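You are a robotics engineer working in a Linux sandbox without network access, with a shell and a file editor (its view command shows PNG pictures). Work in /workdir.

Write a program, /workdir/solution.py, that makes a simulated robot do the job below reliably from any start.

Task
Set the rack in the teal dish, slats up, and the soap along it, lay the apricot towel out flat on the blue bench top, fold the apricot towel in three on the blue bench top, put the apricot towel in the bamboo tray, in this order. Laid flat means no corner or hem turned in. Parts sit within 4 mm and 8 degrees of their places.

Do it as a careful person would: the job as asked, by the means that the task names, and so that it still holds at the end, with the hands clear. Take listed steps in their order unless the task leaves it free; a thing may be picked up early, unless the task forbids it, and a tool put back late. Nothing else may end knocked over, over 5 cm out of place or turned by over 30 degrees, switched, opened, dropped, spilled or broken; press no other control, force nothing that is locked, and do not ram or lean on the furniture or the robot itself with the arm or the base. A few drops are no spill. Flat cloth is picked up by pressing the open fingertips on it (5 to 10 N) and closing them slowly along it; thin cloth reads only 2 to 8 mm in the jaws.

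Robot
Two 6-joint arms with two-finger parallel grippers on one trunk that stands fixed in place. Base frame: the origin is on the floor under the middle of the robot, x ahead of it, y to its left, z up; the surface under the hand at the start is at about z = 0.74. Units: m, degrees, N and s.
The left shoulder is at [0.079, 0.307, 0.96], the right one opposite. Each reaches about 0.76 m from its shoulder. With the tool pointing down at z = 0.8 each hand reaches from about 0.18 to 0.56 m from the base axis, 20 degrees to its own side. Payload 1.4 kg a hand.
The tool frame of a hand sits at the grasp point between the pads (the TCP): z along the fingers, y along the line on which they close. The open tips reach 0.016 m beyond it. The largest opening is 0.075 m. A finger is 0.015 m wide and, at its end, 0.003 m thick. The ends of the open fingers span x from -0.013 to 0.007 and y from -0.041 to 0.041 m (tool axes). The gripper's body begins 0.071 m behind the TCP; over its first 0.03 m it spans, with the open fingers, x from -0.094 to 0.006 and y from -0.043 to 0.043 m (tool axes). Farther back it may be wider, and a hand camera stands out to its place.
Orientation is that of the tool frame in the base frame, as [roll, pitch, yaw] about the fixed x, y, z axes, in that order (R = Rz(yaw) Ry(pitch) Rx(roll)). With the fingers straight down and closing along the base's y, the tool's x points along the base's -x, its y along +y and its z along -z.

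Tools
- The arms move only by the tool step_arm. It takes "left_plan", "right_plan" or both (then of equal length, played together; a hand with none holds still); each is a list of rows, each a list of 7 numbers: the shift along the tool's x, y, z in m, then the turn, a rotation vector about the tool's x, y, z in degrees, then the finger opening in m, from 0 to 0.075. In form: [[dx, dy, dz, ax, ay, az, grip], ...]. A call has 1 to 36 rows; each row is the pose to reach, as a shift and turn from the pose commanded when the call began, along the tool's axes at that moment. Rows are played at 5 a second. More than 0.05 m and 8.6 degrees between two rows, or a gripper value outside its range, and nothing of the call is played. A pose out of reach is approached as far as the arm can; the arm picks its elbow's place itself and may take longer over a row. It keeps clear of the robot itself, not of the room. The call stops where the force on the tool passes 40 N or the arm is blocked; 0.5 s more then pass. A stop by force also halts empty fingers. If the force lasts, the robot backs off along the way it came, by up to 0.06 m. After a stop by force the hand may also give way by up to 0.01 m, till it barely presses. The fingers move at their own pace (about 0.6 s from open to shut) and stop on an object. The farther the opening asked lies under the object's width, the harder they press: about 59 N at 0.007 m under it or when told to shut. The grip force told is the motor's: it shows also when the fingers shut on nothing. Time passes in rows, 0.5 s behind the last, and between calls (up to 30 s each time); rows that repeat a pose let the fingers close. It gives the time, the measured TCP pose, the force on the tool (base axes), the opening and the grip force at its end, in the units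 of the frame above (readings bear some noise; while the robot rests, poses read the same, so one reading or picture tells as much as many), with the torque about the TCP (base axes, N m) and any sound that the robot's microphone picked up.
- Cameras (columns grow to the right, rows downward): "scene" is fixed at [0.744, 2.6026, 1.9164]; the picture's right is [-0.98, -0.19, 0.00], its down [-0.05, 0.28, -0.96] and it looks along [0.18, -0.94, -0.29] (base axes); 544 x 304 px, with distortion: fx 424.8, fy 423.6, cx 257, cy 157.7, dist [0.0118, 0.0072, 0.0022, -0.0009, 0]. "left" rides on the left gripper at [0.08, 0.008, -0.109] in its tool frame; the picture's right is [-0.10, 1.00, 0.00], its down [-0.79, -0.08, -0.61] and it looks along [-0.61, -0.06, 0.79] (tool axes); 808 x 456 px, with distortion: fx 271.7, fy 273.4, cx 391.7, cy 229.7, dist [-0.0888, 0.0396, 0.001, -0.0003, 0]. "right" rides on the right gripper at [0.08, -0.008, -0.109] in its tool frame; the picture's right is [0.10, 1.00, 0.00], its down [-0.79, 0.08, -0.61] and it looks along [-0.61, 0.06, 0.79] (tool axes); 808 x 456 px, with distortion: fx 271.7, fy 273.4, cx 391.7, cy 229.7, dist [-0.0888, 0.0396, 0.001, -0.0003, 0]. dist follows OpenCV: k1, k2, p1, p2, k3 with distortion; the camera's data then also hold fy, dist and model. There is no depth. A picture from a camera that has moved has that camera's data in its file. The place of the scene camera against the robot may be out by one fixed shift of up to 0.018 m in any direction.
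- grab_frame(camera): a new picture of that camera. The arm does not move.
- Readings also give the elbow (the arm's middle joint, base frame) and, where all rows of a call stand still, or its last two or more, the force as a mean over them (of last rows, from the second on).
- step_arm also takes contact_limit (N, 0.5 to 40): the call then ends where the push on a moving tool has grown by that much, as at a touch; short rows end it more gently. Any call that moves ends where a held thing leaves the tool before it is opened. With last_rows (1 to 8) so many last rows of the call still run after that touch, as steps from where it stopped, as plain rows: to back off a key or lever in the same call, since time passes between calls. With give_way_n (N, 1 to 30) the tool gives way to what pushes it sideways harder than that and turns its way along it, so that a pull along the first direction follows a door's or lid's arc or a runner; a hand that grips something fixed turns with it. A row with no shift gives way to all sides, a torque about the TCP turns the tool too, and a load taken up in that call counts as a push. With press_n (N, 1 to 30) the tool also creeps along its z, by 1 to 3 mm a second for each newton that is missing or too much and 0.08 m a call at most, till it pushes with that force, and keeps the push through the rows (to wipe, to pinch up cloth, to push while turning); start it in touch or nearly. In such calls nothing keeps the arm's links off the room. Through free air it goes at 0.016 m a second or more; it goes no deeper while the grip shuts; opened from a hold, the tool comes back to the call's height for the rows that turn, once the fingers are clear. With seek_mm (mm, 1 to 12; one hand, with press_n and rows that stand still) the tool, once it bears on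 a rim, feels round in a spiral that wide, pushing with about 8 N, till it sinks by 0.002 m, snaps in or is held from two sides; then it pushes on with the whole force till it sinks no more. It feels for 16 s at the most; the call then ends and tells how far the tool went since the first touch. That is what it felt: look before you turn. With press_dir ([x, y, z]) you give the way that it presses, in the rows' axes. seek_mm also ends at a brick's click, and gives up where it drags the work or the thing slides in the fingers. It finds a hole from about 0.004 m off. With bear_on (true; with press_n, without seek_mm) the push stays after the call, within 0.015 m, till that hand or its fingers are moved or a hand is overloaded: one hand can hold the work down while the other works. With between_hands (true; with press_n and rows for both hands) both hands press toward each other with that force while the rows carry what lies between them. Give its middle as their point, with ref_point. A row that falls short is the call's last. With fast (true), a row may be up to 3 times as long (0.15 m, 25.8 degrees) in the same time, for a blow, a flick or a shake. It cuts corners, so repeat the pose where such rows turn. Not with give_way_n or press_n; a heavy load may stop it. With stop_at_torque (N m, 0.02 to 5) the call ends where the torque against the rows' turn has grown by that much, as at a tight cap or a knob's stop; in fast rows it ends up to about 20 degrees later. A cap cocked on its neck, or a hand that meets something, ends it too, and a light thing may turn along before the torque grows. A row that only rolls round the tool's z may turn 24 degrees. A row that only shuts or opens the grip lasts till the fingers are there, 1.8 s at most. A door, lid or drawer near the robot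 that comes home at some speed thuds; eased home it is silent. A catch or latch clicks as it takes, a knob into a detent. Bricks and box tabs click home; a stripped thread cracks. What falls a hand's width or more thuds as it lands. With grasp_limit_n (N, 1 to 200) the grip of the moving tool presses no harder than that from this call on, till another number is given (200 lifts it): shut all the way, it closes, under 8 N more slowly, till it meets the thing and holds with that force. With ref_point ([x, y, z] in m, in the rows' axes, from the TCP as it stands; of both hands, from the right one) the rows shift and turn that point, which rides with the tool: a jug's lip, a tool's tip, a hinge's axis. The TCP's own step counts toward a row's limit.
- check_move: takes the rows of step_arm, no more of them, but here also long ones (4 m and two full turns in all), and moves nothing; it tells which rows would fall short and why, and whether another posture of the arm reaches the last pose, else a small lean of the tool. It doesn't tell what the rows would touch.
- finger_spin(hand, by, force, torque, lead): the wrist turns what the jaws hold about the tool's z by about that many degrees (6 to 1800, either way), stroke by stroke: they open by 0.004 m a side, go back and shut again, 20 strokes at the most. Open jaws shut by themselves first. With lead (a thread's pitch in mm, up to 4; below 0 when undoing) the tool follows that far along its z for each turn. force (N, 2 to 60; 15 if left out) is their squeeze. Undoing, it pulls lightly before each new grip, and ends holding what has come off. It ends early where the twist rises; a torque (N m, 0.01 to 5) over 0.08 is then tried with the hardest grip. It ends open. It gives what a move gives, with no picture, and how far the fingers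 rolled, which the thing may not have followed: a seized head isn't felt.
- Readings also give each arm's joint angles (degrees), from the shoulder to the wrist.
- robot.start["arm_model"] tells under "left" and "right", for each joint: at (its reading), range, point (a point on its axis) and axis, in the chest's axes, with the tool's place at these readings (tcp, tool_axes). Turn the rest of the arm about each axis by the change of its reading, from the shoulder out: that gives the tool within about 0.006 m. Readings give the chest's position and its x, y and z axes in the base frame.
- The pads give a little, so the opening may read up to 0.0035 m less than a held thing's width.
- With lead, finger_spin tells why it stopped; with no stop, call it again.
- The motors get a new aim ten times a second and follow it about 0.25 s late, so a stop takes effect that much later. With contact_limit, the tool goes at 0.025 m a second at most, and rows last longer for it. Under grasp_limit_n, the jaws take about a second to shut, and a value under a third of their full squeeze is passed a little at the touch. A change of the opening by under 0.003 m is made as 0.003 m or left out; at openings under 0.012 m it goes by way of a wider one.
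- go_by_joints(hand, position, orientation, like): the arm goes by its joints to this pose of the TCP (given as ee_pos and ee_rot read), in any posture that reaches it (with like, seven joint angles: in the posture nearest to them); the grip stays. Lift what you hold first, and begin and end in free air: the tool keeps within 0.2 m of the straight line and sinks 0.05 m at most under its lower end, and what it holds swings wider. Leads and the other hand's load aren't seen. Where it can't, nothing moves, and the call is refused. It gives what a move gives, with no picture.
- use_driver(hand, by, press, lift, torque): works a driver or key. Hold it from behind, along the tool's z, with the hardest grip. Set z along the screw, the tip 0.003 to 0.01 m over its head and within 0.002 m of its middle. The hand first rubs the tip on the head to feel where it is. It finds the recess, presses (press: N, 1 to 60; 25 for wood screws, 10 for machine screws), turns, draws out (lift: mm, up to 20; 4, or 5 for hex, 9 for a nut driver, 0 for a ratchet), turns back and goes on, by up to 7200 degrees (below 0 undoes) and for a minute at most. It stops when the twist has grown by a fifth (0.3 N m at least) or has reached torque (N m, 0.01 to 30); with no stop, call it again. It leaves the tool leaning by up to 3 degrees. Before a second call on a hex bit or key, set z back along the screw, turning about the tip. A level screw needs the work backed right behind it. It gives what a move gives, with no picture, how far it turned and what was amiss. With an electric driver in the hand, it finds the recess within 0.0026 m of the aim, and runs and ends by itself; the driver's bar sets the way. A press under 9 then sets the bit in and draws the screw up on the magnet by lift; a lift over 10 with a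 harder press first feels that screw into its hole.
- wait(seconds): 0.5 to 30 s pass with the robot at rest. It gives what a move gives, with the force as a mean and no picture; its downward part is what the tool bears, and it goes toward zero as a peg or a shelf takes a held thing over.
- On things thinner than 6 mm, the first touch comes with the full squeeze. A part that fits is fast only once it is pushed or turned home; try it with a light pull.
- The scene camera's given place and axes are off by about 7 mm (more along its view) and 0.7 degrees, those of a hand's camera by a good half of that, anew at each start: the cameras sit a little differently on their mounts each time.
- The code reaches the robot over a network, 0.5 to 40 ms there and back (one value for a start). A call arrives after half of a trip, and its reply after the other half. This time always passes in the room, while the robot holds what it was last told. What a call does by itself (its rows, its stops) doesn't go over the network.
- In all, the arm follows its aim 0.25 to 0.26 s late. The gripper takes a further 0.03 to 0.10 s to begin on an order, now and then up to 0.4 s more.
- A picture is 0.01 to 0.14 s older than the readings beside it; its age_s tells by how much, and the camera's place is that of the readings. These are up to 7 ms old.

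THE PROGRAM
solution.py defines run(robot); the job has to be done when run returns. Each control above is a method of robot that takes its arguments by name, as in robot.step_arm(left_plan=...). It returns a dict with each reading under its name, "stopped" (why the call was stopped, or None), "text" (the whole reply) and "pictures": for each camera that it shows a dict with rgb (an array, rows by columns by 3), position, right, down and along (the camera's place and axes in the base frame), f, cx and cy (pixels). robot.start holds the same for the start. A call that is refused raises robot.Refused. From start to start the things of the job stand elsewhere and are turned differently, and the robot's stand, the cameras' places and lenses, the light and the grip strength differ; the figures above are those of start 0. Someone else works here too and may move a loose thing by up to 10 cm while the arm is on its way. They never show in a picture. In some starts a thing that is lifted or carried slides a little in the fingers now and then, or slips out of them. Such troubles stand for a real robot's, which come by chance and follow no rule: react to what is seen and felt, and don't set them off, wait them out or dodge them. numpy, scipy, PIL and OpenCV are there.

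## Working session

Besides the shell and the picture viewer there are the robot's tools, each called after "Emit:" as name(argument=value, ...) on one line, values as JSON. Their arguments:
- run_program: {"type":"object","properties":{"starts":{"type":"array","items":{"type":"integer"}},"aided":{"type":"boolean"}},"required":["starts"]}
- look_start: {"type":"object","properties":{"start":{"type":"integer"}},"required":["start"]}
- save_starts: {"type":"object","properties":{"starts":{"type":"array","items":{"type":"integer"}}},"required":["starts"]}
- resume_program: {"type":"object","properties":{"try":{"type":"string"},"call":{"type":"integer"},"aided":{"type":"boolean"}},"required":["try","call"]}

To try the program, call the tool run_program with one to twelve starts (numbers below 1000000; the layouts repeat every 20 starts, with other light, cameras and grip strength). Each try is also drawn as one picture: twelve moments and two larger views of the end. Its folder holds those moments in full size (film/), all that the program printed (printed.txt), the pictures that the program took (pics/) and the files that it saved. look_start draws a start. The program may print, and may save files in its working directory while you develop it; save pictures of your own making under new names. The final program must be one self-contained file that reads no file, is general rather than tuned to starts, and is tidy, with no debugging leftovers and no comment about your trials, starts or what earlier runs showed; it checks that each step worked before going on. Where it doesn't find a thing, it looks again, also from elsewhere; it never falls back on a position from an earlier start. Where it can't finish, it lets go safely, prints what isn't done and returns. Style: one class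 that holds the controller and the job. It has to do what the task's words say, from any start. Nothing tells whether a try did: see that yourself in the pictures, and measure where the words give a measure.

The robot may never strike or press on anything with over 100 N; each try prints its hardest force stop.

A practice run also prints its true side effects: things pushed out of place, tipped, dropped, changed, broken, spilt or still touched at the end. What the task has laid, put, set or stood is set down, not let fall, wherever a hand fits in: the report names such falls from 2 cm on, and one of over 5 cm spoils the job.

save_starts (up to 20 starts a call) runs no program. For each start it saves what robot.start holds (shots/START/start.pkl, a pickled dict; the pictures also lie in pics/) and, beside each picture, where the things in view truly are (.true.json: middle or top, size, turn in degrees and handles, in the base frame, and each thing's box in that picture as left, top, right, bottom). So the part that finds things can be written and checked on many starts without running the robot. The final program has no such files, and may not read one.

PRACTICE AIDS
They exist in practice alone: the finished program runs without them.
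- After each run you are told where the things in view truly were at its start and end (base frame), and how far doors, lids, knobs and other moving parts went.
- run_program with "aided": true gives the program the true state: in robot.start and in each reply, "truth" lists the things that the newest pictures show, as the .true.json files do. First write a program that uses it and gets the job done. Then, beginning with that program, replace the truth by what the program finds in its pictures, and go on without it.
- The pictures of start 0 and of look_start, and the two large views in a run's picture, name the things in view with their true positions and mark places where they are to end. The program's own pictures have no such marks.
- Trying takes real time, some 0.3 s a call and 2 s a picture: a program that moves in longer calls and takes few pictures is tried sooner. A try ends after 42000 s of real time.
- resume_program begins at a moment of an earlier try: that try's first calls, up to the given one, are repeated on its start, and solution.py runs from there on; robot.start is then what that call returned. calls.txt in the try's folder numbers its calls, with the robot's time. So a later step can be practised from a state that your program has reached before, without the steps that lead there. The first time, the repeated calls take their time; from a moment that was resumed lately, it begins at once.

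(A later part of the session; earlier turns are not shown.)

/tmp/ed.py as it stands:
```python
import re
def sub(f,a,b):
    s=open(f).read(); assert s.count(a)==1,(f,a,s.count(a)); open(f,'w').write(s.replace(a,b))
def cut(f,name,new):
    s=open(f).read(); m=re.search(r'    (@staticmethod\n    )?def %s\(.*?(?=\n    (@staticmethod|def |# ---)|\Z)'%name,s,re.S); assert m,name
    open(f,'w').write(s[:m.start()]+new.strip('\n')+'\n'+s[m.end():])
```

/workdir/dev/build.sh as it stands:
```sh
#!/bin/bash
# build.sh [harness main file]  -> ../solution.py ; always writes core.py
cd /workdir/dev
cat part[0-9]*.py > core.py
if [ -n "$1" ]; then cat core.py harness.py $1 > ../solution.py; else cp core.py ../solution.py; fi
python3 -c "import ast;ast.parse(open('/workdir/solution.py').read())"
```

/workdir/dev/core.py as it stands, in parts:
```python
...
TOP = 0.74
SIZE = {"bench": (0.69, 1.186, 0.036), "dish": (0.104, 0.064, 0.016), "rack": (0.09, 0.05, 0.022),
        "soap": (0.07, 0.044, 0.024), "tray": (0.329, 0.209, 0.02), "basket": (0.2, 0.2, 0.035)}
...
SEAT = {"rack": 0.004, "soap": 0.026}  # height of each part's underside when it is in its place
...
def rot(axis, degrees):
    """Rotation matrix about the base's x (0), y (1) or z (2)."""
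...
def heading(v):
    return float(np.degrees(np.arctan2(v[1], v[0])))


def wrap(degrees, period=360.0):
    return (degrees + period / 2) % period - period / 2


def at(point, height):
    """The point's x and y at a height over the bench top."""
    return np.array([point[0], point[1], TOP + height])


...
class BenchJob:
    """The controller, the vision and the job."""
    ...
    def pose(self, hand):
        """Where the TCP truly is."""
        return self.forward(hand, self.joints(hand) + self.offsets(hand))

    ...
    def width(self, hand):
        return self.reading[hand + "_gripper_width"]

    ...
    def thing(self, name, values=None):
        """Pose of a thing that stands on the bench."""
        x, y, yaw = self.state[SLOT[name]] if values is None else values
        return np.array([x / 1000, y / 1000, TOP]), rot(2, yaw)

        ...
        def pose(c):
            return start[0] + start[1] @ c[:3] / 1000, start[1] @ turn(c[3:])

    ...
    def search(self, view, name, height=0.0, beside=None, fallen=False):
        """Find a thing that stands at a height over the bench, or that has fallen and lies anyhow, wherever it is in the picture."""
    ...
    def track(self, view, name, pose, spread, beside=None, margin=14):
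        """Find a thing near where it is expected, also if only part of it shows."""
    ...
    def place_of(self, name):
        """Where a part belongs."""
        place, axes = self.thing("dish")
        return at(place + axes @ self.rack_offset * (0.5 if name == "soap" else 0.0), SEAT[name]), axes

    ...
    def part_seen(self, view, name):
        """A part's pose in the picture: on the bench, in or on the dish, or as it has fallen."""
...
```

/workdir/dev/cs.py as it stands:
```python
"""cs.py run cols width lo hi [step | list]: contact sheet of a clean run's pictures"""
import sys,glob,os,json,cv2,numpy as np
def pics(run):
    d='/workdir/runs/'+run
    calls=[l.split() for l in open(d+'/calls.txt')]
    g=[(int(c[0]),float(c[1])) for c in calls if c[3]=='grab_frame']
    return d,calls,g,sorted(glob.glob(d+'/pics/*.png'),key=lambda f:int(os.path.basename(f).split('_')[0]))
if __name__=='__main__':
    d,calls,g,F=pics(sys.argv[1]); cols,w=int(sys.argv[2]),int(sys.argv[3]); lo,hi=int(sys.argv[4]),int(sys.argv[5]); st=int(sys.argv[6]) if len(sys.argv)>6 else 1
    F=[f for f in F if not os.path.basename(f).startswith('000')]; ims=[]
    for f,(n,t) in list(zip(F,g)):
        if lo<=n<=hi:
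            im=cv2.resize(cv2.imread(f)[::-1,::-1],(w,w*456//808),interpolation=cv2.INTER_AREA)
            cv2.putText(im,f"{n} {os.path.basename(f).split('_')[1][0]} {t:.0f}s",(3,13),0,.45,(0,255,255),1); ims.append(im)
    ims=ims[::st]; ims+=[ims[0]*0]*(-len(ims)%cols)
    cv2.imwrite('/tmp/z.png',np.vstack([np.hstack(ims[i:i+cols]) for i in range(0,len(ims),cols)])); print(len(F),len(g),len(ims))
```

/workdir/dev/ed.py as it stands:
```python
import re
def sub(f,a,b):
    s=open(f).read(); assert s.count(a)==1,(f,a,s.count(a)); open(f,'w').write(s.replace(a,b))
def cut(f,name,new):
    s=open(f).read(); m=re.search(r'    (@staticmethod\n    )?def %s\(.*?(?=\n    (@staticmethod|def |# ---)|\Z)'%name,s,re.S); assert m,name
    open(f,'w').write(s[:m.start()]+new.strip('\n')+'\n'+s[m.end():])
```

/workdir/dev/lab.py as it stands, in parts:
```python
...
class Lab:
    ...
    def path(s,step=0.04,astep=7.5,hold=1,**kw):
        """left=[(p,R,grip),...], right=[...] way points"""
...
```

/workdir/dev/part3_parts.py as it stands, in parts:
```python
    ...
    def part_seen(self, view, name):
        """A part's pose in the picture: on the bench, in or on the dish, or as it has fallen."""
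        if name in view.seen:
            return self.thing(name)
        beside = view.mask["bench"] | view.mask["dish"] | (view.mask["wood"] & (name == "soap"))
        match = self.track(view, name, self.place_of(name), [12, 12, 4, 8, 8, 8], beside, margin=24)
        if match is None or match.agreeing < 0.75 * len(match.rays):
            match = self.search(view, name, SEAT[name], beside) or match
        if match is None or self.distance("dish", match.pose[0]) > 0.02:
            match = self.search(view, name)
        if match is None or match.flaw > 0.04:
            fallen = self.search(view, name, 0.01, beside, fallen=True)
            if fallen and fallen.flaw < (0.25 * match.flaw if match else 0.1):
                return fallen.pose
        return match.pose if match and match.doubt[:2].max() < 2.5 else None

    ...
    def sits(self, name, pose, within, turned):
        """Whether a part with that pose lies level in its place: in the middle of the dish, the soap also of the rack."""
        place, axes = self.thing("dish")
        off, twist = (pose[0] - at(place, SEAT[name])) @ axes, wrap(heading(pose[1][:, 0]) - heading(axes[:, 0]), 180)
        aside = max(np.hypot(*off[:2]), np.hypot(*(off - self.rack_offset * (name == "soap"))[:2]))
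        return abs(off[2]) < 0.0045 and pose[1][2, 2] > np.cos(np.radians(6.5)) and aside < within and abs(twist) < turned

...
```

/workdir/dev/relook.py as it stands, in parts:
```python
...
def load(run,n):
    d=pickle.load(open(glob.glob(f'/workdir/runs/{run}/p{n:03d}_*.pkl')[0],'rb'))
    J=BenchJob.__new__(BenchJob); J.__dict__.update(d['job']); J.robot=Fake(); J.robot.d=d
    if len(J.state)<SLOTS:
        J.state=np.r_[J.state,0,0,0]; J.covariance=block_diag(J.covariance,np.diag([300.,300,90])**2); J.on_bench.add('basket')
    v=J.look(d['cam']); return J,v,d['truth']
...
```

View /tmp/z.png

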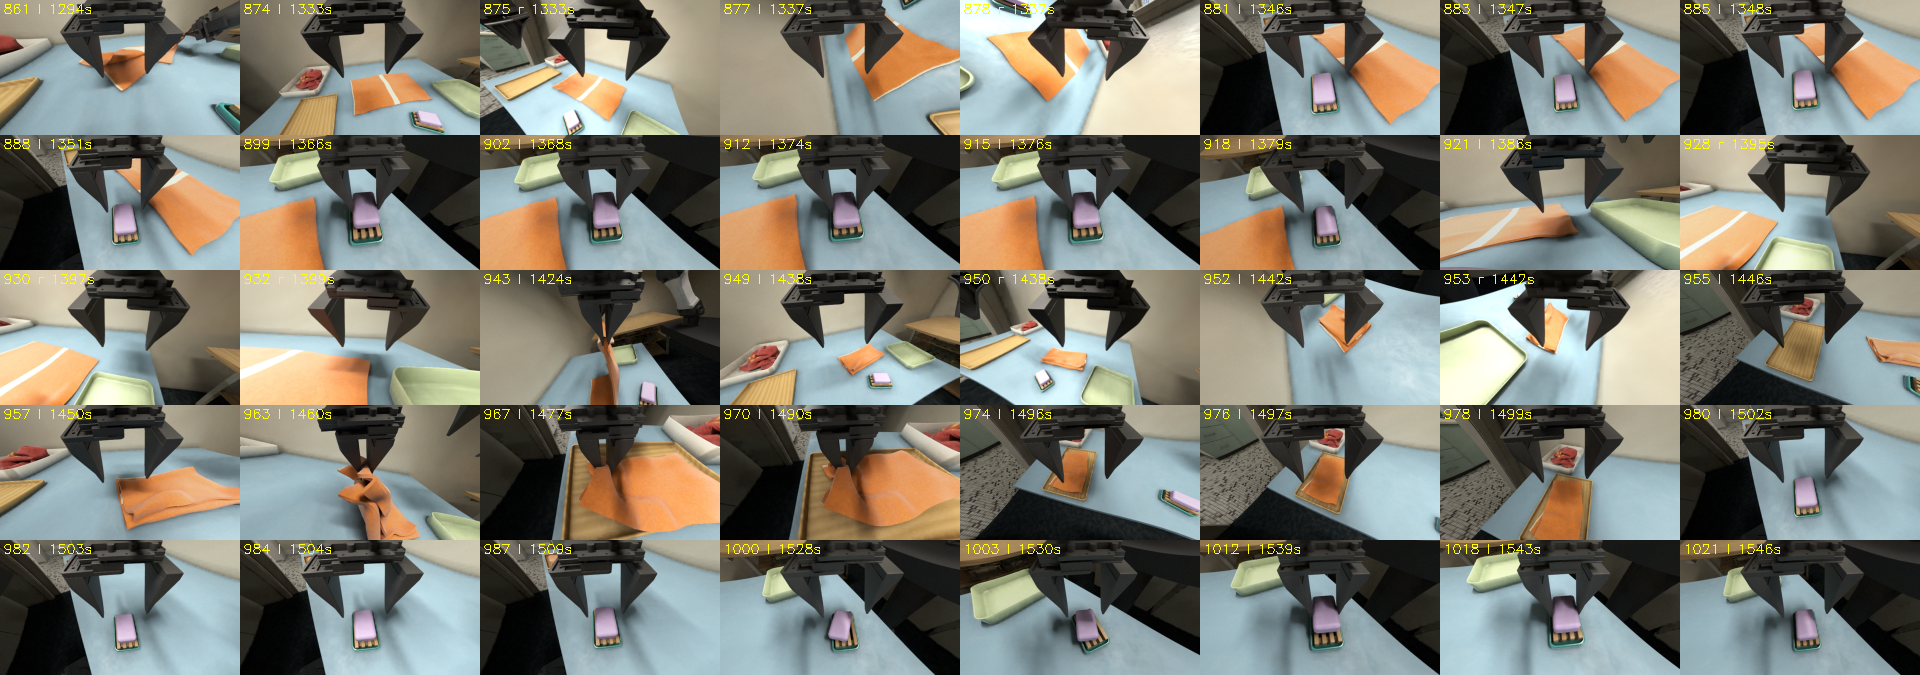

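```bash
cd /workdir/dev; export PYTHONPATH=$PYTHONPATH:.:/tmp; cat > /tmp/s1.py <<'E'
from relook import *
from cs import pics
import os
np.set_printoptions(precision=1,suppress=True)
run=sys.argv[1]; d,calls,g,F=pics(run)
for n,t in g[2:]:
    if not int(sys.argv[2])<=n<=int(sys.argv[3]): continue
    p=pickle.load(open(glob.glob(f'{d}/p{n:03d}_*.pkl')[0],'rb')); J=BenchJob.__new__(BenchJob); J.__dict__.update(p['job'])
    tip=J.tip(p['cam'])
    if np.linalg.norm((tip-J.thing('dish')[0])[:2])>.04 or tip[2]>TOP+.13: continue
    J,v,_=load(run,n); P,A=J.thing('dish'); o=[]
    for name in ('rack','soap'):
        if name=='rack':
            m=J.track(v,'rack',J.place_of('rack'),[12,12,1,1,1,8],v.mask['bench']|v.mask['dish'],margin=24); s=m and m.pose
        else: s=J.part_seen(v,name)
        o.append(None if not s else '%s %s tw %.1f tilt %.0f'%(name,(s[0]-at(P,SEAT[name]))@A*1e3,wrap(heading(s[1][:,0])-heading(A[:,0]),180),np.degrees(np.arccos(min(1,s[1][2,2])))))
    print(n,t,p['cam'][0],'h %.0f'%((tip[2]-TOP)*1e3),'dir %.0f'%wrap(heading(v.tool[1][:,1])-90-heading(A[:,0])),'dish' in v.seen,*o)
E
python3 /tmp/s1.py 045_start533 0 2000
```

```text
26 26.1 r h 60 dir -0 True rack [18.3 11.2  0.2] tw -1.1 tilt 0 None
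28 27.1 r h 39 dir 0 True None None
37 32.9 r h 25 dir 1 True rack [5.7 0.5 1.3] tw -0.6 tilt 1 None
42 35.8 r h 20 dir 0 True rack [1.6 1.1 0.4] tw -0.2 tilt 1 None
45 39.2 r h 64 dir 0 True rack [ 0.9  1.3 -0. ] tw 0.3 tilt 0 None
60 59.5 l h 55 dir -180 True rack [2.8 2.4 0. ] tw 1.5 tilt 0 soap [7.2 0.7 6.6] tw -0.3 tilt 5
63 61.0 l h 53 dir 180 True rack [2.7 2.1 0.1] tw 2.0 tilt 0 soap [0.4 3.1 4.6] tw 1.3 tilt 3
65 61.9 l h 55 dir -180 True rack [2.7 2.4 0.1] tw 1.2 tilt 0 soap [-1.1 -0.2  5.6] tw 3.8 tilt 4
72 66.2 l h 46 dir 180 True rack [ 2.9  2.6 -0.1] tw 0.5 tilt 0 soap [-0.7 -0.7  7.9] tw 3.4 tilt 11
75 69.3 l h 90 dir 180 True rack [2.4 2.4 0.1] tw 1.2 tilt 0 soap [0.3 1.4 0.2] tw 0.7 tilt 2
78 76.0 l h 76 dir 1 True rack [ 2.2  2.2 -0.1] tw 1.0 tilt 0 soap [-1.6  1.1  2. ] tw -0.7 tilt 4
105 102.7 l h 53 dir -180 True rack [ 2.7  2.2 -0.1] tw 1.1 tilt 0 soap [100.8  96.5 -24.8] tw -66.0 tilt 0
115 112.1 l h 31 dir 180 True rack [-1.6  4.2  0.6] tw -0.6 tilt 0 soap [101.1  90.6 -20.8] tw -66.3 tilt 2
118 113.7 l h 38 dir -179 True rack [-3.8  4.7  0.4] tw -0.1 tilt 0 soap [101.   91.4 -21.7] tw -66.4 tilt 1
126 118.8 l h 20 dir -180 True rack [0.3 1.7 1.1] tw -0.3 tilt 1 soap [101.   92.2 -23.4] tw -66.4 tilt 1
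131 121.8 l h 21 dir -179 True rack [-0.6  0.5  1.6] tw -0.1 tilt 0 soap [ 97.9 125.8 -34.5] tw -0.6 tilt 88
134 125.1 l h 63 dir -179 True rack [-1.2 -2.1 -0.4] tw 0.9 tilt 1 None
136 126.1 l h 53 dir -179 True rack [-1.2 -2.2 -0.7] tw 0.9 tilt 0 None
148 137.1 l h 34 dir -180 True None soap [101.1  89.9 -21.4] tw -66.4 tilt 2
158 143.8 l h 22 dir -179 True rack [-1.1 -1.9  1.4] tw 0.0 tilt 0 soap [100.9  91.3 -23.1] tw -66.6 tilt 2
163 146.8 l h 21 dir -180 True rack [-2.2  1.2  1.5] tw -0.1 tilt 0 soap [100.9  91.8 -23.6] tw -66.6 tilt 2
168 149.8 l h 22 dir -179 True rack [-0.9  0.1  2.4] tw 0.1 tilt 0 soap [101.   89.6 -21.7] tw -66.1 tilt 1
171 153.2 l h 66 dir -180 True rack [-1.2 -2.2 -0.4] tw -0.1 tilt 1 None
173 154.2 l h 57 dir 180 True rack [-1.3 -2.2 -0.6] tw -0.1 tilt 1 soap [100.5  93.9 -26.1] tw -66.1 tilt 0
185 164.9 l h 37 dir 180 True rack [-5.2  5.2  0.2] tw 0.0 tilt 0 soap [101.   90.5 -21.4] tw -66.7 tilt 3
195 171.5 l h 22 dir 180 True rack [-2.4  0.4  1.4] tw 0.0 tilt 0 soap [98.8 83.7 -2.2] tw -78.1 tilt 36
200 174.5 l h 21 dir 180 True rack [-1.   0.3  1.3] tw 0.0 tilt 0 soap [101.5  78.4  -4. ] tw -72.4 tilt 23
203 177.8 l h 64 dir 180 True rack [-1.5 -0.1 -0.3] tw 0.9 tilt 0 soap [100.5  94.  -25.6] tw -66.2 tilt 0
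236 216.3 l h 58 dir -180 True rack [-1.5  0.3 -0. ] tw 0.3 tilt 0 soap [ 2.6 -2.4 10.1] tw 0.7 tilt 13
238 217.2 l h 52 dir 180 True rack [-1.1  0.2 -0.1] tw 0.4 tilt 0 soap [-3.2  0.4 11. ] tw -0.2 tilt 1
246 222.4 l h 43 dir -180 True rack [-0.9  0.1 -0.2] tw 0.6 tilt 0 soap [-0.3 -1.5  2.4] tw 0.4 tilt 1
250 224.7 l h 41 dir -179 True rack [-1.2  0.3  0. ] tw 0.2 tilt 0 soap [ 1.3 -1.1  1.1] tw 0.8 tilt 1
252 225.5 l h 42 dir -180 True rack [-1.3  0.5 -0.1] tw 0.0 tilt 0 soap [-0.8 -0.8  1.4] tw 0.1 tilt 2
255 228.7 l h 89 dir -180 True rack [-1.5 -0.  -0.1] tw 0.7 tilt 0 soap [-0.5 -1.   1.1] tw 0.4 tilt 3
476 628.5 l h 88 dir -0 True rack [-2.3  0.3  0.2] tw 0.9 tilt 0 soap [-3.1 -0.8  1.5] tw -0.0 tilt 5
881 1346.3 l h 88 dir -0 True rack [-2.3  0.3  0.1] tw 0.9 tilt 0 soap [-3.4 -0.9  2.1] tw -0.1 tilt 5
883 1347.4 l h 104 dir -0 True rack [-2.2  0.4  0.2] tw 0.9 tilt 0 soap [-3.3 -0.7  2.4] tw -0.3 tilt 6
885 1348.4 l h 85 dir -0 True rack [-2.1  0.4  0.1] tw 1.0 tilt 0 soap [-3.4 -0.7  1.8] tw 0.1 tilt 4
888 1351.2 l h 79 dir 0 True rack [-2.3  0.3  0. ] tw 1.0 tilt 0 soap [-2.6 -0.8 -0.2] tw 0.3 tilt 1
899 1366.0 l h 50 dir 179 True rack [-1.4 -0.   0. ] tw 0.6 tilt 0 soap [-4.2  0.8  5.7] tw -0.4 tilt 1
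902 1367.6 l h 54 dir 180 True rack [-0.9 -0.5 -0. ] tw 1.2 tilt 0 soap [ 1.  -0.4  6. ] tw 0.4 tilt 7
912 1374.2 l h 43 dir -180 True rack [-0.9 -0.1 -0.1] tw 0.7 tilt 0 soap [ 1.5 -3.5  3.8] tw 2.9 tilt 7
915 1375.7 l h 44 dir 180 True rack [-1.2  0.4 -0.1] tw -0.1 tilt 0 soap [-2.2 -0.8  2.1] tw 1.6 tilt 4
918 1379.0 l h 91 dir 180 True rack [-1.6  0.1 -0. ] tw 0.9 tilt 0 soap [-1.5  0.1  0.6] tw 0.4 tilt 2
980 1502.3 l h 90 dir -0 True rack [-2.3  0.4  0.2] tw 1.2 tilt 0 soap [-4.3  0.3  2.6] tw 0.1 tilt 5
982 1503.4 l h 104 dir -0 True rack [-2.1  0.5  0.3] tw 1.1 tilt 0 soap [-4.3  0.3  3.7] tw 0.0 tilt 7
984 1504.5 l h 83 dir -0 True rack [-2.2  0.5  0.3] tw 1.2 tilt 0 soap [-4.3  0.4  2.4] tw 0.2 tilt 5
987 1509.1 l h 76 dir 0 True rack [-2.3  0.5  0.2] tw 1.1 tilt 0 soap [-4.5  0.5  2.1] tw 0.1 tilt 4
1000 1527.7 l h 92 dir 180 True rack [-1.7  1.4 -0.1] tw 0.1 tilt 0 soap [-2.2 -7.2 -0.2] tw -17.4 tilt 1
1003 1530.2 l h 82 dir 162 True rack [-1.9  0.8 -0. ] tw 0.5 tilt 0 soap [-4.2 -6.5 -3.7] tw -16.6 tilt 5
1012 1539.2 l h 51 dir 179 True rack [-1.4  1.3 -0.2] tw -0.0 tilt 0 soap [-1.7 -0.5  8.3] tw 0.0 tilt 9
1018 1543.1 l h 39 dir 180 True rack [-1.3  1.1 -0.4] tw 0.2 tilt 0 soap [-0.8  0.2 -0. ] tw 0.0 tilt 1
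1021 1546.4 l h 86 dir 180 True rack [-1.4  1.3 -0.1] tw 0.2 tilt 0 soap [-0.3  0.2 -0.7] tw 0.4 tilt 2
```

```bash
cd /workdir/dev; export PYTHONPATH=$PYTHONPATH:.:/tmp; cat > /tmp/s2.py <<'E'
from relook import *
import os
from multiprocessing import Pool
np.set_printoptions(precision=1,suppress=True)
def go(d):
    run=os.path.basename(d); out=[]
    for f in sorted(glob.glob(d+'/p[0-9]*_[lr]*.pkl')):
        p=pickle.load(open(f,'rb')); J=BenchJob.__new__(BenchJob); J.__dict__.update(p['job']); T=p['truth']
        if not T or J.steps_done<1: continue
        tip=J.tip(p['cam'])
        if np.linalg.norm((tip-J.thing('dish')[0])[:2])>.04 or not TOP+.07<tip[2]<TOP+.13 or J.width(p['cam'])<.06: continue
        e=np.array(T['lavender guest soap']['centre'])-T['teal soap dish']['centre']
        if abs(e[2]-.03)>.002 or np.hypot(*e[:2])>.008 or T['lavender guest soap']['tilt']>2: continue
        n=int(os.path.basename(f)[1:].split('_')[0]); J,v,_=load(run,n); P,A=J.thing('dish')
        s=J.part_seen(v,'soap')
        if s is None: out.append((run,n,None)); continue
        beside = v.mask["bench"] | v.mask["dish"] | v.mask["wood"]
        R=[s]
        for sp in ([12,12,2,2,2,8],[12,12,1,1,1,8],[12,12,.3,.3,.3,8]):
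            m=J.track(v,'soap',J.place_of('soap'),sp,beside,margin=24); R.append(m and m.pose)
        B=rot(2,heading(v.tool[1][:,1])-90)
        out.append((run,n,[np.full(3,np.nan) if r is None else np.r_[((r[0]-P-e)@B*1e3)[:2],np.degrees(np.arccos(min(1,r[1][2,2])))] for r in R]))
    return out
E=[]
for out in Pool(2).imap(go,sorted(glob.glob('/workdir/runs/04[014]_*'))):
    for run,n,e in out:
        if e is None: print(run,n,'none'); continue
        E.append(e)
        if not np.abs(np.array(e)[:,:2]).max()<1.9: print(run,n,*e)
E=np.array(E); print(len(E)); print(np.nanmean(E,0)); print(np.nanstd(E,0)); print(np.nanmax(np.abs(E),0))
E
python3 /tmp/s2.py
```

```text
044_start504 57 [-2.3  0.2  4.4] [-1.4  0.2  2.1] [-0.6  0.2  0.4] [-0.   0.3  0. ]
044_start504 227 [-2.2  0.3  5.2] [-1.2  0.5  2.4] [-0.4  0.6  0.7] [-0.   0.6  0. ]
044_start504 290 [-2.3  0.4  4.7] [-1.3  0.4  2.1] [-0.5  0.4  0.5] [-0.1  0.4  0. ]
044_start505 73 [-2.3  0.2  2. ] [-1.9  0.1  1.1] [-1.4  0.   0.3] [-0.9  0.   0. ]
044_start505 347 [-2.5 -0.1  3.2] [-1.8 -0.2  1.8] [-1.2 -0.2  0.7] [-0.9 -0.2  0.1]
044_start505 405 [-2.1 -0.1  2.6] [-1.5 -0.1  1.4] [-1.1 -0.1  0.5] [-0.9 -0.1  0.1]
044_start508 88 [1.3 0.4 5.1] [2.  0.1 1.7] [ 1.7 -0.2  0.7] [ 1.7 -0.5  0.1]
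044_start512 86 [-3.1 -0.1  4.9] [-1.8 -0.1  2.3] [-0.6  0.2  0.1] [0.  0.4 0.1]
044_start512 115 [-2.2 -0.3  1.7] [-1.4 -0.6  0.7] [-0.9 -0.8  0.6] [-0.6 -1.   0.1]
044_start512 117 [-3.7 -0.2  6. ] [-0.8 -0.4  0.3] [-0.5 -0.3  0.1] [-0.4 -0.3  0. ]
044_start512 149 [-4.   0.5  5. ] [-2.2  0.7  2.1] [-1.1  0.8  0.3] [-0.6  0.9  0. ]
044_start512 151 [-2.8  0.4  4.6] [-1.   1.   1.2] [-0.5  1.2  0.3] [-0.4  1.3  0. ]
044_start512 412 [-4.5  0.4  5.3] [-2.2  0.2  1.3] [-1.4 -0.1  0.5] [-0.9 -0.3  0.1]
044_start512 441 [-2.  -0.1  3.2] [-0.6 -0.2  0.1] [-0.4 -0.2  0.1] [-0.3 -0.2  0. ]
47
[[-1.2 -0.1  2.8]
 [-0.6 -0.   1. ]
 [-0.3 -0.   0.4]
 [-0.2 -0.   0. ]]
[[1.3 0.4 1.4]
 [0.8 0.4 0.7]
 [0.5 0.5 0.2]
 [0.4 0.5 0. ]]
[[4.5 1.1 6. ]
 [2.2 1.  2.4]
 [1.7 1.2 0.9]
 [1.7 1.3 0.1]]
```

```bash
cd /workdir/dev; export PYTHONPATH=$PYTHONPATH:.:/tmp; cat > /tmp/s3.py <<'E'
from relook import *
import os
from multiprocessing import Pool
np.set_printoptions(precision=2,suppress=True)
N=dict(rack='slatted soap rack',soap='lavender guest soap'); Z=dict(rack=.007,soap=.030)
def go(d):
    run=os.path.basename(d); out=[]
    for f in sorted(glob.glob(d+'/p[0-9]*_[lr]*.pkl')):
        p=pickle.load(open(f,'rb')); J=BenchJob.__new__(BenchJob); J.__dict__.update(p['job']); T=p['truth']
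        if not T: continue
        name='rack' if J.steps_done==0 else 'soap'
        tip=J.tip(p['cam'])
        if np.linalg.norm((tip-J.thing('dish')[0])[:2])>.04 or not TOP+.035<tip[2]<TOP+.13 or J.width(p['cam'])<.058: continue
        e=np.array(T[N[name]]['centre'])-T['teal soap dish']['centre']
        if np.hypot(*e[:2])>.02: continue
        n=int(os.path.basename(f)[1:].split('_')[0]); J,v,_=load(run,n); P,A=J.thing('dish')
        beside = v.mask["bench"] | v.mask["dish"] | (v.mask["wood"]&(name=='soap'))
        a=J.track(v,name,J.place_of(name),[12,12,4,8,8,8],beside,margin=24); b=J.track(v,name,J.place_of(name),[12,12,.3,0,0,8],beside,margin=24)
        if a is None or b is None: out.append((run,n,name,None,T[N[name]]['tilt'],e[2]-Z[name],a is None,b is None)); continue
        B=rot(2,heading(v.tool[1][:,1])-90); c=lambda m:((m.pose[0]+m.pose[1][:,2]*SIZE[name][2]/2-P-e)@B*1e3)[:2]
        out.append((run,n,name,np.r_[c(a),c(b),np.degrees(np.arccos(min(1,a.pose[1][2,2]))),(a.pose[0][2]-TOP-SEAT[name])*1e3,a.flaw,b.flaw],T[N[name]]['tilt'],e[2]-Z[name]))
    return out
E=dict(rack=[],soap=[])
for out in Pool(2).imap(go,sorted(glob.glob('/workdir/runs/04[014]_*'))):
    for o in out:
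        run,n,name,e,tilt,dz=o[:6]; seated=tilt<2.5 and abs(dz)<.0021
        if e is None: print(*o); continue
        if seated: E[name].append(e)
        if not seated or e[7]-e[6]>.04 or np.abs(e[2:4]).max()>1.3: print(run[2:],n,name,e,'true tilt',tilt,round(dz*1e3))
for k,e in E.items(): e=np.array(e); print(k,len(e),e.mean(0),e.std(0),np.abs(e).max(0),sep='\n  ')
E
python3 /tmp/s3.py
```

```text
0_start307 74 rack [-2.1   1.56 -1.39  1.19  3.14  1.49  0.05  0.06] true tilt 0 0
0_start307 79 rack [ 0.5  -1.31  0.33 -1.36  0.47 -0.02  0.01  0.01] true tilt 0 0
1_start400 110 rack [-0.23 -0.13 -1.67 -0.72  3.53 -1.65  0.12  0.15] true tilt 0 0
1_start400 180 rack [-1.21 -0.73 -1.05 -0.83  2.57 -0.14  0.04  0.09] true tilt 0 0
1_start405 66 rack [-2.32 -0.69 -2.34 -0.67  1.56  0.84  0.01  0.04] true tilt 0 0
1_start405 115 rack [-1.52  1.07 -1.5   1.02  0.36  0.35  0.01  0.02] true tilt 0 0
1_start405 117 rack [-1.18  1.41 -1.36  1.3   1.05  0.39  0.03  0.03] true tilt 0 0
1_start405 153 rack [-1.9   1.01 -1.94  1.01  1.64  0.05  0.02  0.03] true tilt 0 0
1_start405 155 rack [-1.81  0.9  -1.57  0.85  0.84  0.46  0.01  0.02] true tilt 0 0
1_start405 188 rack [-1.75 -0.28 -1.75 -0.3   0.8   0.6   0.02  0.03] true tilt 0 0
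1_start405 214 rack [-2.35  0.51 -1.85 -0.11  2.12  1.08  0.02  0.03] true tilt 0 0
1_start405 217 rack [-2.15  0.32 -1.76  0.12  0.89  0.66  0.03  0.03] true tilt 0 0
041_start407 25 rack None 0 0.012000000000000018 True True
041_start407 26 rack None 0 0.012000000000000018 True True
041_start407 29 rack None 0 0.012000000000000018 True True
1_start414 27 rack [ 0.53 -0.61  2.96  0.89  9.83  5.64  0.03  0.16] true tilt 15 7
1_start414 28 rack [ 0.67 -0.67  2.31  0.9  10.07  5.54  0.03  0.16] true tilt 15 7
1_start414 31 rack [-0.2  -0.45  1.05  1.11 10.54  4.88  0.03  0.13] true tilt 15 7
1_start414 50 rack [-1.52 -0.9   1.31  1.63 10.1   8.92  0.04  0.25] true tilt 15 6
1_start414 52 rack [-1.29 -0.49  1.23  1.62  7.8   7.68  0.04  0.2 ] true tilt 15 6
1_start414 76 rack [-2.15 -0.52  0.39  2.06 10.48  9.1   0.04  0.24] true tilt 15 6
1_start414 78 rack [-1.48  0.13  0.39  1.99  8.58  6.31  0.04  0.18] true tilt 15 6
4_start504 57 soap [-1.4   0.14 -0.03  0.28  4.38  4.12  0.03  0.08] true tilt 0 0
4_start504 227 soap [-1.14  0.49 -0.02  0.6   5.22  3.8   0.03  0.08] true tilt 0 0
4_start504 290 soap [-1.33  0.3  -0.06  0.4   4.7   3.98  0.04  0.08] true tilt 0 0
4_start507 44 rack [ 0.2  -0.48 -2.5  -0.62  2.78 -0.57  0.04  0.08] true tilt 0 0
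4_start507 46 rack [-0.44 -0.15  0.19 -0.4   2.85  0.08  0.02  0.07] true tilt 0 0
4_start508 88 soap [ 2.27 -0.02  1.66 -0.49  5.12 -2.31  0.02  0.13] true tilt 0 0
4_start508 130 soap [ 1.56 -0.54  0.2  -0.75  1.86 -3.16  0.04  0.1 ] true tilt 0 0
4_start512 86 soap [-2.08 -0.34  0.02  0.41  4.93  5.72  0.02  0.16] true tilt 0 0
4_start512 115 soap [-1.91 -0.57 -0.63 -1.    1.72  3.27  0.01  0.07] true tilt 0 0
4_start512 149 soap [-3.    0.35 -0.63  0.91  4.97  5.26  0.01  0.1 ] true tilt 0 0
4_start512 151 soap [-1.84  0.6  -0.35  1.3   4.62  4.12  0.02  0.09] true tilt 0 0
4_start512 316 soap [-1.74  0.04 -0.89  0.39  1.4   2.33  0.    0.1 ] true tilt 0 0
4_start512 412 soap [-3.44  0.23 -0.96 -0.29  5.35  6.36  0.02  0.15] true tilt 0 0
rack
  86
  [-0.54 -0.12 -0.45 -0.16  1.28  0.21  0.02  0.03]
  [0.71 0.56 0.69 0.54 0.74 0.68 0.02 0.02]
  [2.35 1.56 2.5  1.36 3.58 2.33 0.12 0.15]
soap
  51
  [-0.67 -0.11 -0.18 -0.09  2.59  1.47  0.03  0.06]
  [1.07 0.39 0.43 0.53 1.32 2.14 0.01 0.03]
  [3.44 0.87 1.66 1.3  5.35 6.36 0.06 0.16]
```

```bash
cd /workdir/dev; export PYTHONPATH=$PYTHONPATH:.:/tmp; python3 - <<'E'
from ed import *
sub('part3_parts.py','''        if match is None or match.agreeing < 0.75 * len(match.rays):
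            match = self.search(view, name, SEAT[name], beside) or match
''','''        if match and name == "soap" and match.pose[1][2, 2] > np.cos(np.radians(9)):
            # Its round edges let a slight lean pass for a shift; on the rack it can't lean.
            level = self.track(view, name, self.place_of(name), [12, 12, 0.3, 0, 0, 8], beside, margin=24)
            if level and level.flaw < 0.2 and self.sits(name, level.pose, 0.012, 30):
                return level.pose
        if match is None or match.agreeing < 0.75 * len(match.rays):
            match = self.search(view, name, SEAT[name], beside) or match
''')
E
./build.sh; python3 /tmp/s1.py 045_start533 250 2000 | cut -c1-130; python3 cs.py 045_start529 3 620 366 396
```

```text
250 224.7 l h 41 dir -179 True rack [-1.2  0.3  0. ] tw 0.2 tilt 0 soap [ 0.6 -0.7  0.1] tw 0.4 tilt 0
252 225.5 l h 42 dir -180 True rack [-1.3  0.5 -0.1] tw 0.0 tilt 0 soap [-1.8 -0.5  0.1] tw -0.0 tilt 0
255 228.7 l h 89 dir -180 True rack [-1.5 -0.  -0.1] tw 0.7 tilt 0 soap [-1.3 -0.7 -0. ] tw 0.4 tilt 0
476 628.5 l h 88 dir -0 True rack [-2.3  0.3  0.2] tw 0.9 tilt 0 soap [-1.9 -0.6 -0.1] tw 0.4 tilt 0
881 1346.3 l h 88 dir -0 True rack [-2.3  0.3  0.1] tw 0.9 tilt 0 soap [-1.9 -0.6 -0. ] tw 0.2 tilt 0
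883 1347.4 l h 104 dir -0 True rack [-2.2  0.4  0.2] tw 0.9 tilt 0 soap [-1.6 -0.8 -0.1] tw 0.3 tilt 0
885 1348.4 l h 85 dir -0 True rack [-2.1  0.4  0.1] tw 1.0 tilt 0 soap [-2.1 -0.5 -0. ] tw 0.6 tilt 0
888 1351.2 l h 79 dir 0 True rack [-2.3  0.3  0. ] tw 1.0 tilt 0 soap [-2.5 -0.7 -0.1] tw 0.4 tilt 0
899 1366.0 l h 50 dir 179 True rack [-1.4 -0.   0. ] tw 0.6 tilt 0 soap [-4.2  0.8  5.7] tw -0.4 tilt 1
902 1367.6 l h 54 dir 180 True rack [-0.9 -0.5 -0. ] tw 1.2 tilt 0 soap [ 1.  -0.4  6. ] tw 0.4 tilt 7
912 1374.2 l h 43 dir -180 True rack [-0.9 -0.1 -0.1] tw 0.7 tilt 0 soap [ 1.2 -0.9  0. ] tw 0.2 tilt 0
915 1375.7 l h 44 dir 180 True rack [-1.2  0.4 -0.1] tw -0.1 tilt 0 soap [-2.   0.5  0. ] tw 0.3 tilt 0
918 1379.0 l h 91 dir 180 True rack [-1.6  0.1 -0. ] tw 0.9 tilt 0 soap [-2.   0.3 -0. ] tw 0.5 tilt 0
980 1502.3 l h 90 dir -0 True rack [-2.3  0.4  0.2] tw 1.2 tilt 0 soap [-2.6  0.4  0.1] tw 0.6 tilt 0
982 1503.4 l h 104 dir -0 True rack [-2.1  0.5  0.3] tw 1.1 tilt 0 soap [-1.9  0.4  0. ] tw 0.4 tilt 0
984 1504.5 l h 83 dir -0 True rack [-2.2  0.5  0.3] tw 1.2 tilt 0 soap [-2.7  0.5  0. ] tw 0.5 tilt 0
987 1509.1 l h 76 dir 0 True rack [-2.3  0.5  0.2] tw 1.1 tilt 0 soap [-3.   0.4  0. ] tw 0.5 tilt 0
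1000 1527.7 l h 92 dir 180 True rack [-1.7  1.4 -0.1] tw 0.1 tilt 0 soap [-2.1 -7.1  0. ] tw -17.4 tilt 0
1003 1530.2 l h 82 dir 162 True rack [-1.9  0.8 -0. ] tw 0.5 tilt 0 soap [-2.2 -7.5 -0.1] tw -17.2 tilt 0
1012 1539.2 l h 51 dir 179 True rack [-1.4  1.3 -0.2] tw -0.0 tilt 0 soap [-1.7 -0.5  8.3] tw 0.0 tilt 9
1018 1543.1 l h 39 dir 180 True rack [-1.3  1.1 -0.4] tw 0.2 tilt 0 soap [-0.4  0.2  0. ] tw -0.0 tilt 0
1021 1546.4 l h 86 dir 180 True rack [-1.4  1.3 -0.1] tw 0.2 tilt 0 soap [-0.   0.5 -0.1] tw 0.1 tilt 0
120 120 12
```

View /tmp/z.png

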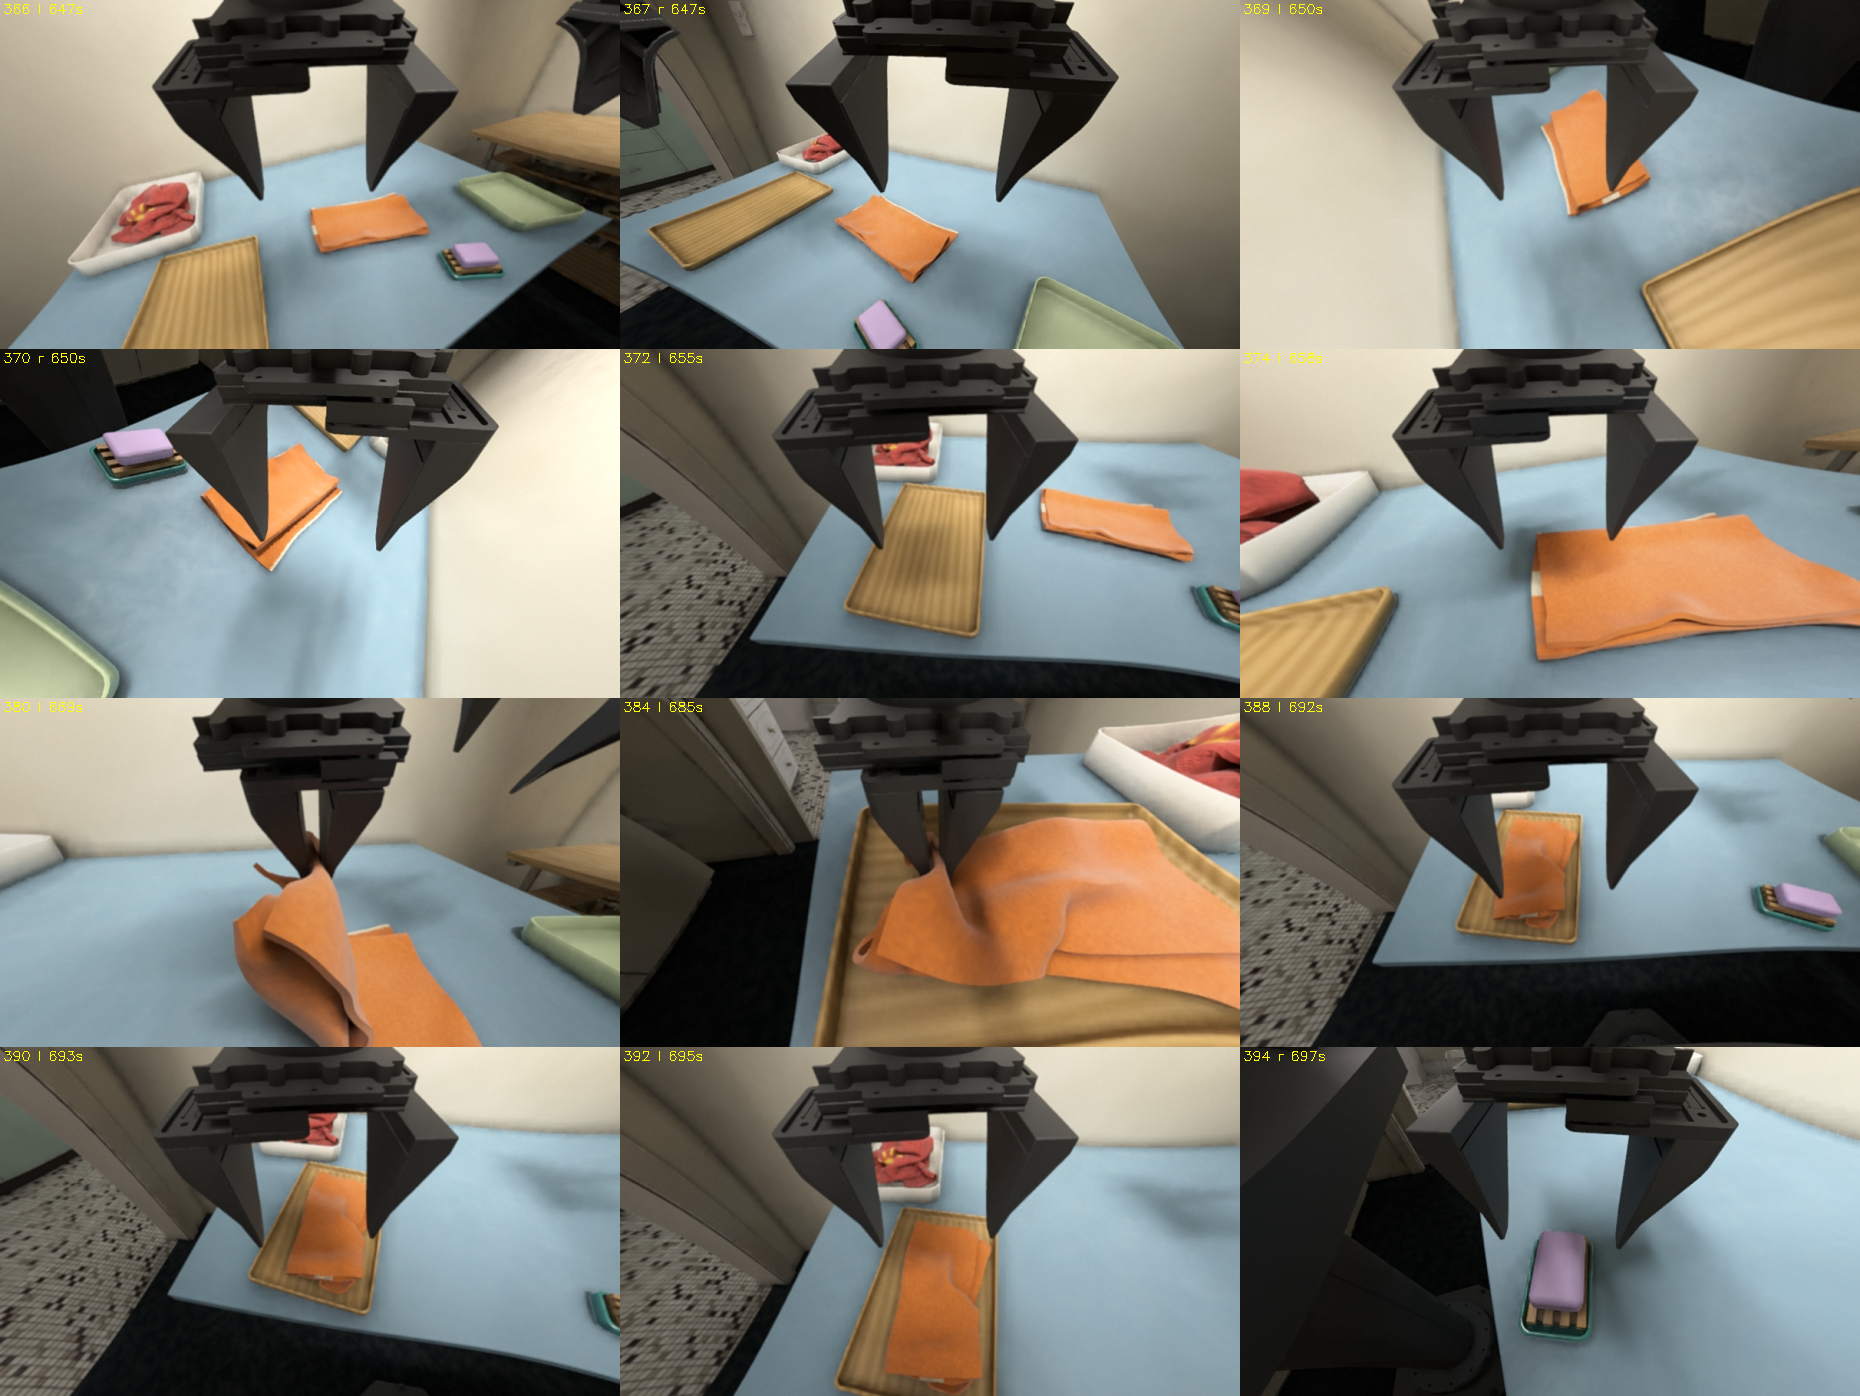

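```bash
cd /workdir/dev; cat > /tmp/c1.py <<'E'
import re,glob,sys,ast,numpy as np
for d in sorted(glob.glob('/workdir/runs/'+sys.argv[1])):
    L=[l for l in open(d+'/log.txt') if '##' in l]; o=[]
    def K(l): return np.array(ast.literal_eval(re.search(r'\[\[-?\d+, -?\d+, -?\d+\].*?\]\]',l).group(0)))
    def f(l):
        k=K(l); return '%3d %3d'%tuple(np.linalg.norm((k[a]-k[b])[:2]) for a,b in sorted(((0,1),(2,3)),key=lambda p:k[list(p),2].sum()))
    for i,l in enumerate(L):
        if '## FOLD' in l and 'inspect' in L[i-1]: o.append('\n   fold '+f(L[i-1])+' top '+re.search(r'top (\d+)',L[i-1]).group(1))
        if '## stack' in l: o.append('| up '+f(l))
        if '## down' in l: o.append('| down '+f(l))
        if '## PUT_IN' in l and 'inspect' in L[i-1]: o.append('| tray '+f(L[i-1])+' top '+re.search(r'top (\d+)',L[i-1]).group(1))
    print(d[-3:],*o)
E
python3 /tmp/c1.py '04[014]*' | tr -d '\n' | sed 's/\([0-9][0-9][0-9] \)   fold/\n\1fold/g' | cut -c1-170; echo; grep '##' ../runs/044_start504/log.txt | tail -16 | cut -c1-260
```

```text
202303307312314319402414400402405407411413414416
500 fold 264 240 top 38 | up 172 136 | down 205 232 | down 230 216 | down 213 228 | tray 210 261 top 33
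501 fold 264 249 top 43 | up 153 156 | down 206 249 | down 195 247 | down 217 248 | tray 228 257 top 33
502 fold 266 234 top 32 | up 194 140 | down 191 212 | down 204 236 | down 202 231 | tray 198 261 top 42
503 fold 264 241 top 30 | up 171 156 | down 205 251 | tray 205 264 top 33
504 fold 263 250 top 32 | up 174 142 | down 194 232 | down 194 245 | down 194 246 | tray 192 260 top 41
505 fold 262 248 top 29 | up 156 164 | down 188 250 | tray 194 250 top 40
506 fold 263 252 top 40 | up 148 148 | down 175 226 | tray 193 255 top 59
507 fold 247 243 top 46 | up 166 136 | down 218 246 | down  57 239 | down  81 240 | tray  81 252 top 57
508 fold 264 224 top 34 | up 167 134 | down 244 200 | tray 245 241 top 44
511 fold 265 251 top 33 | up 185 170 | down 199 244 | tray 199 257 top 37    fold 264 253 top 32 | up 178 167 | down 260 247 | tray 258 261 top 34
512 fold 264 239 top 30 | up 207 162 | down 173 238 | down 173 242 | tray 178 259 top 38
517 fold 263 250 top 30 | up 138 166 | down 245 232 | tray 257 262 top 37

  ## stroke 248 LB8 RA23 [[596, -152, 451], [637, 83, 462], [677, 112, 54], [616, -144, 44]] box [[584, -148], [621, -144], [677, 112], [629, 94]] top 472 0.12
  ## stroke 249 LB9 RA27 [[467, -126, 320], [504, 108, 312], [657, 93, 5], [594, -162, 3]] box [[467, -126], [594, -162], [657, 93], [506, 117]] top 334 0.39
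  ## first 250 seen 11 TRUE low corners (ahead, aside) [(70, -128, 3), (64, 135, 5)]
  ## stroke 251 LB9 RA23 [[597, -158, 166], [645, 75, 164], [657, 93, 5], [594, -162, 3]] box [[458, -123], [594, -162], [657, 93], [520, 133]] top 180 0.36
  ## stroke 252 LB8 RA27 [[483, -129, 33], [523, 107, 26], [656, 94, 4], [594, -162, 3]] box [[458, -123], [594, -162], [656, 94], [519, 133]] top 45 0.36
  ## stroke 254 [[440, -119, 4], [506, 123, 7], [656, 94, 4], [594, -162, 3]] box [[440, -119], [594, -162], [656, 94], [519, 132]] top 32 0.37
  ## inspect0 257 mid [ 0.554 -0.016] yaw -14 span 0.278 depth 0.164 ext [0.17  0.282] area 0.0433 diag 0.300 flat False TRUE 0.37 top 32 diag 303 298 [[441, -118, 4], [507, 124, 7], [657, 95, 4], [595, -161, 3]] 
  ## inspect 260 mid [ 0.555 -0.014] yaw -14 span 0.281 depth 0.164 ext [0.171 0.286] area 0.0423 diag 0.302 flat False TRUE 0.37 top 32 diag 303 298 [[441, -118, 4], [507, 124, 7], [657, 95, 4], [595, -161, 3]] 
  ## FOLD 260 474 True [1 0 7] 1 0 | [ 2 -1 30] 0 0
  ## stack 270 0.03 0.0099 0.0 LB71 [[440, -110, 4], [489, 24, 149], [615, 26, 127], [597, -148, 3]] 0.21
  ## down 274 True -0.029 [0.007 0.018] LB64 [[484, 273, 17], [272, 369, 65], [288, 479, 8], [472, 417, 7]] box [[272, 369], [484, 273], [526, 429], [288, 479]] top 74 0.31
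  ## down 277 True 0.011 [-0.002  0.056] LB63 [[521, 318, 22], [280, 367, 59], [287, 480, 8], [480, 454, 8]] box [[287, 480], [280, 367], [521, 318], [521, 481]] top 70 0.31
  ## down 280 True 0.015 [0.002 0.041] LB62 [[526, 319, 40], [286, 375, 58], [303, 485, 9], [493, 444, 8]] box [[286, 375], [526, 319], [534, 480], [303, 485]] top 69 0.32
  ## inspect 288 mid [0.411 0.41 ] yaw -5 span 0.153 depth 0.277 ext [0.295 0.156] area 0.0406 diag 0.305 flat False TRUE 0.35 top 41 diag 280 246 [[526, 319, 40], [267, 346, 11], [306, 490, 10], [493, 444, 8]] 
  ## PUT_IN_TRAY 288 544 True [1 0 7] 1 0 | [ 2 -1 30] 0 0
  ## CHECK_PARTS 290 548 False [1 0 7] 1 0 | [ 2 -1 30] 0 0
```

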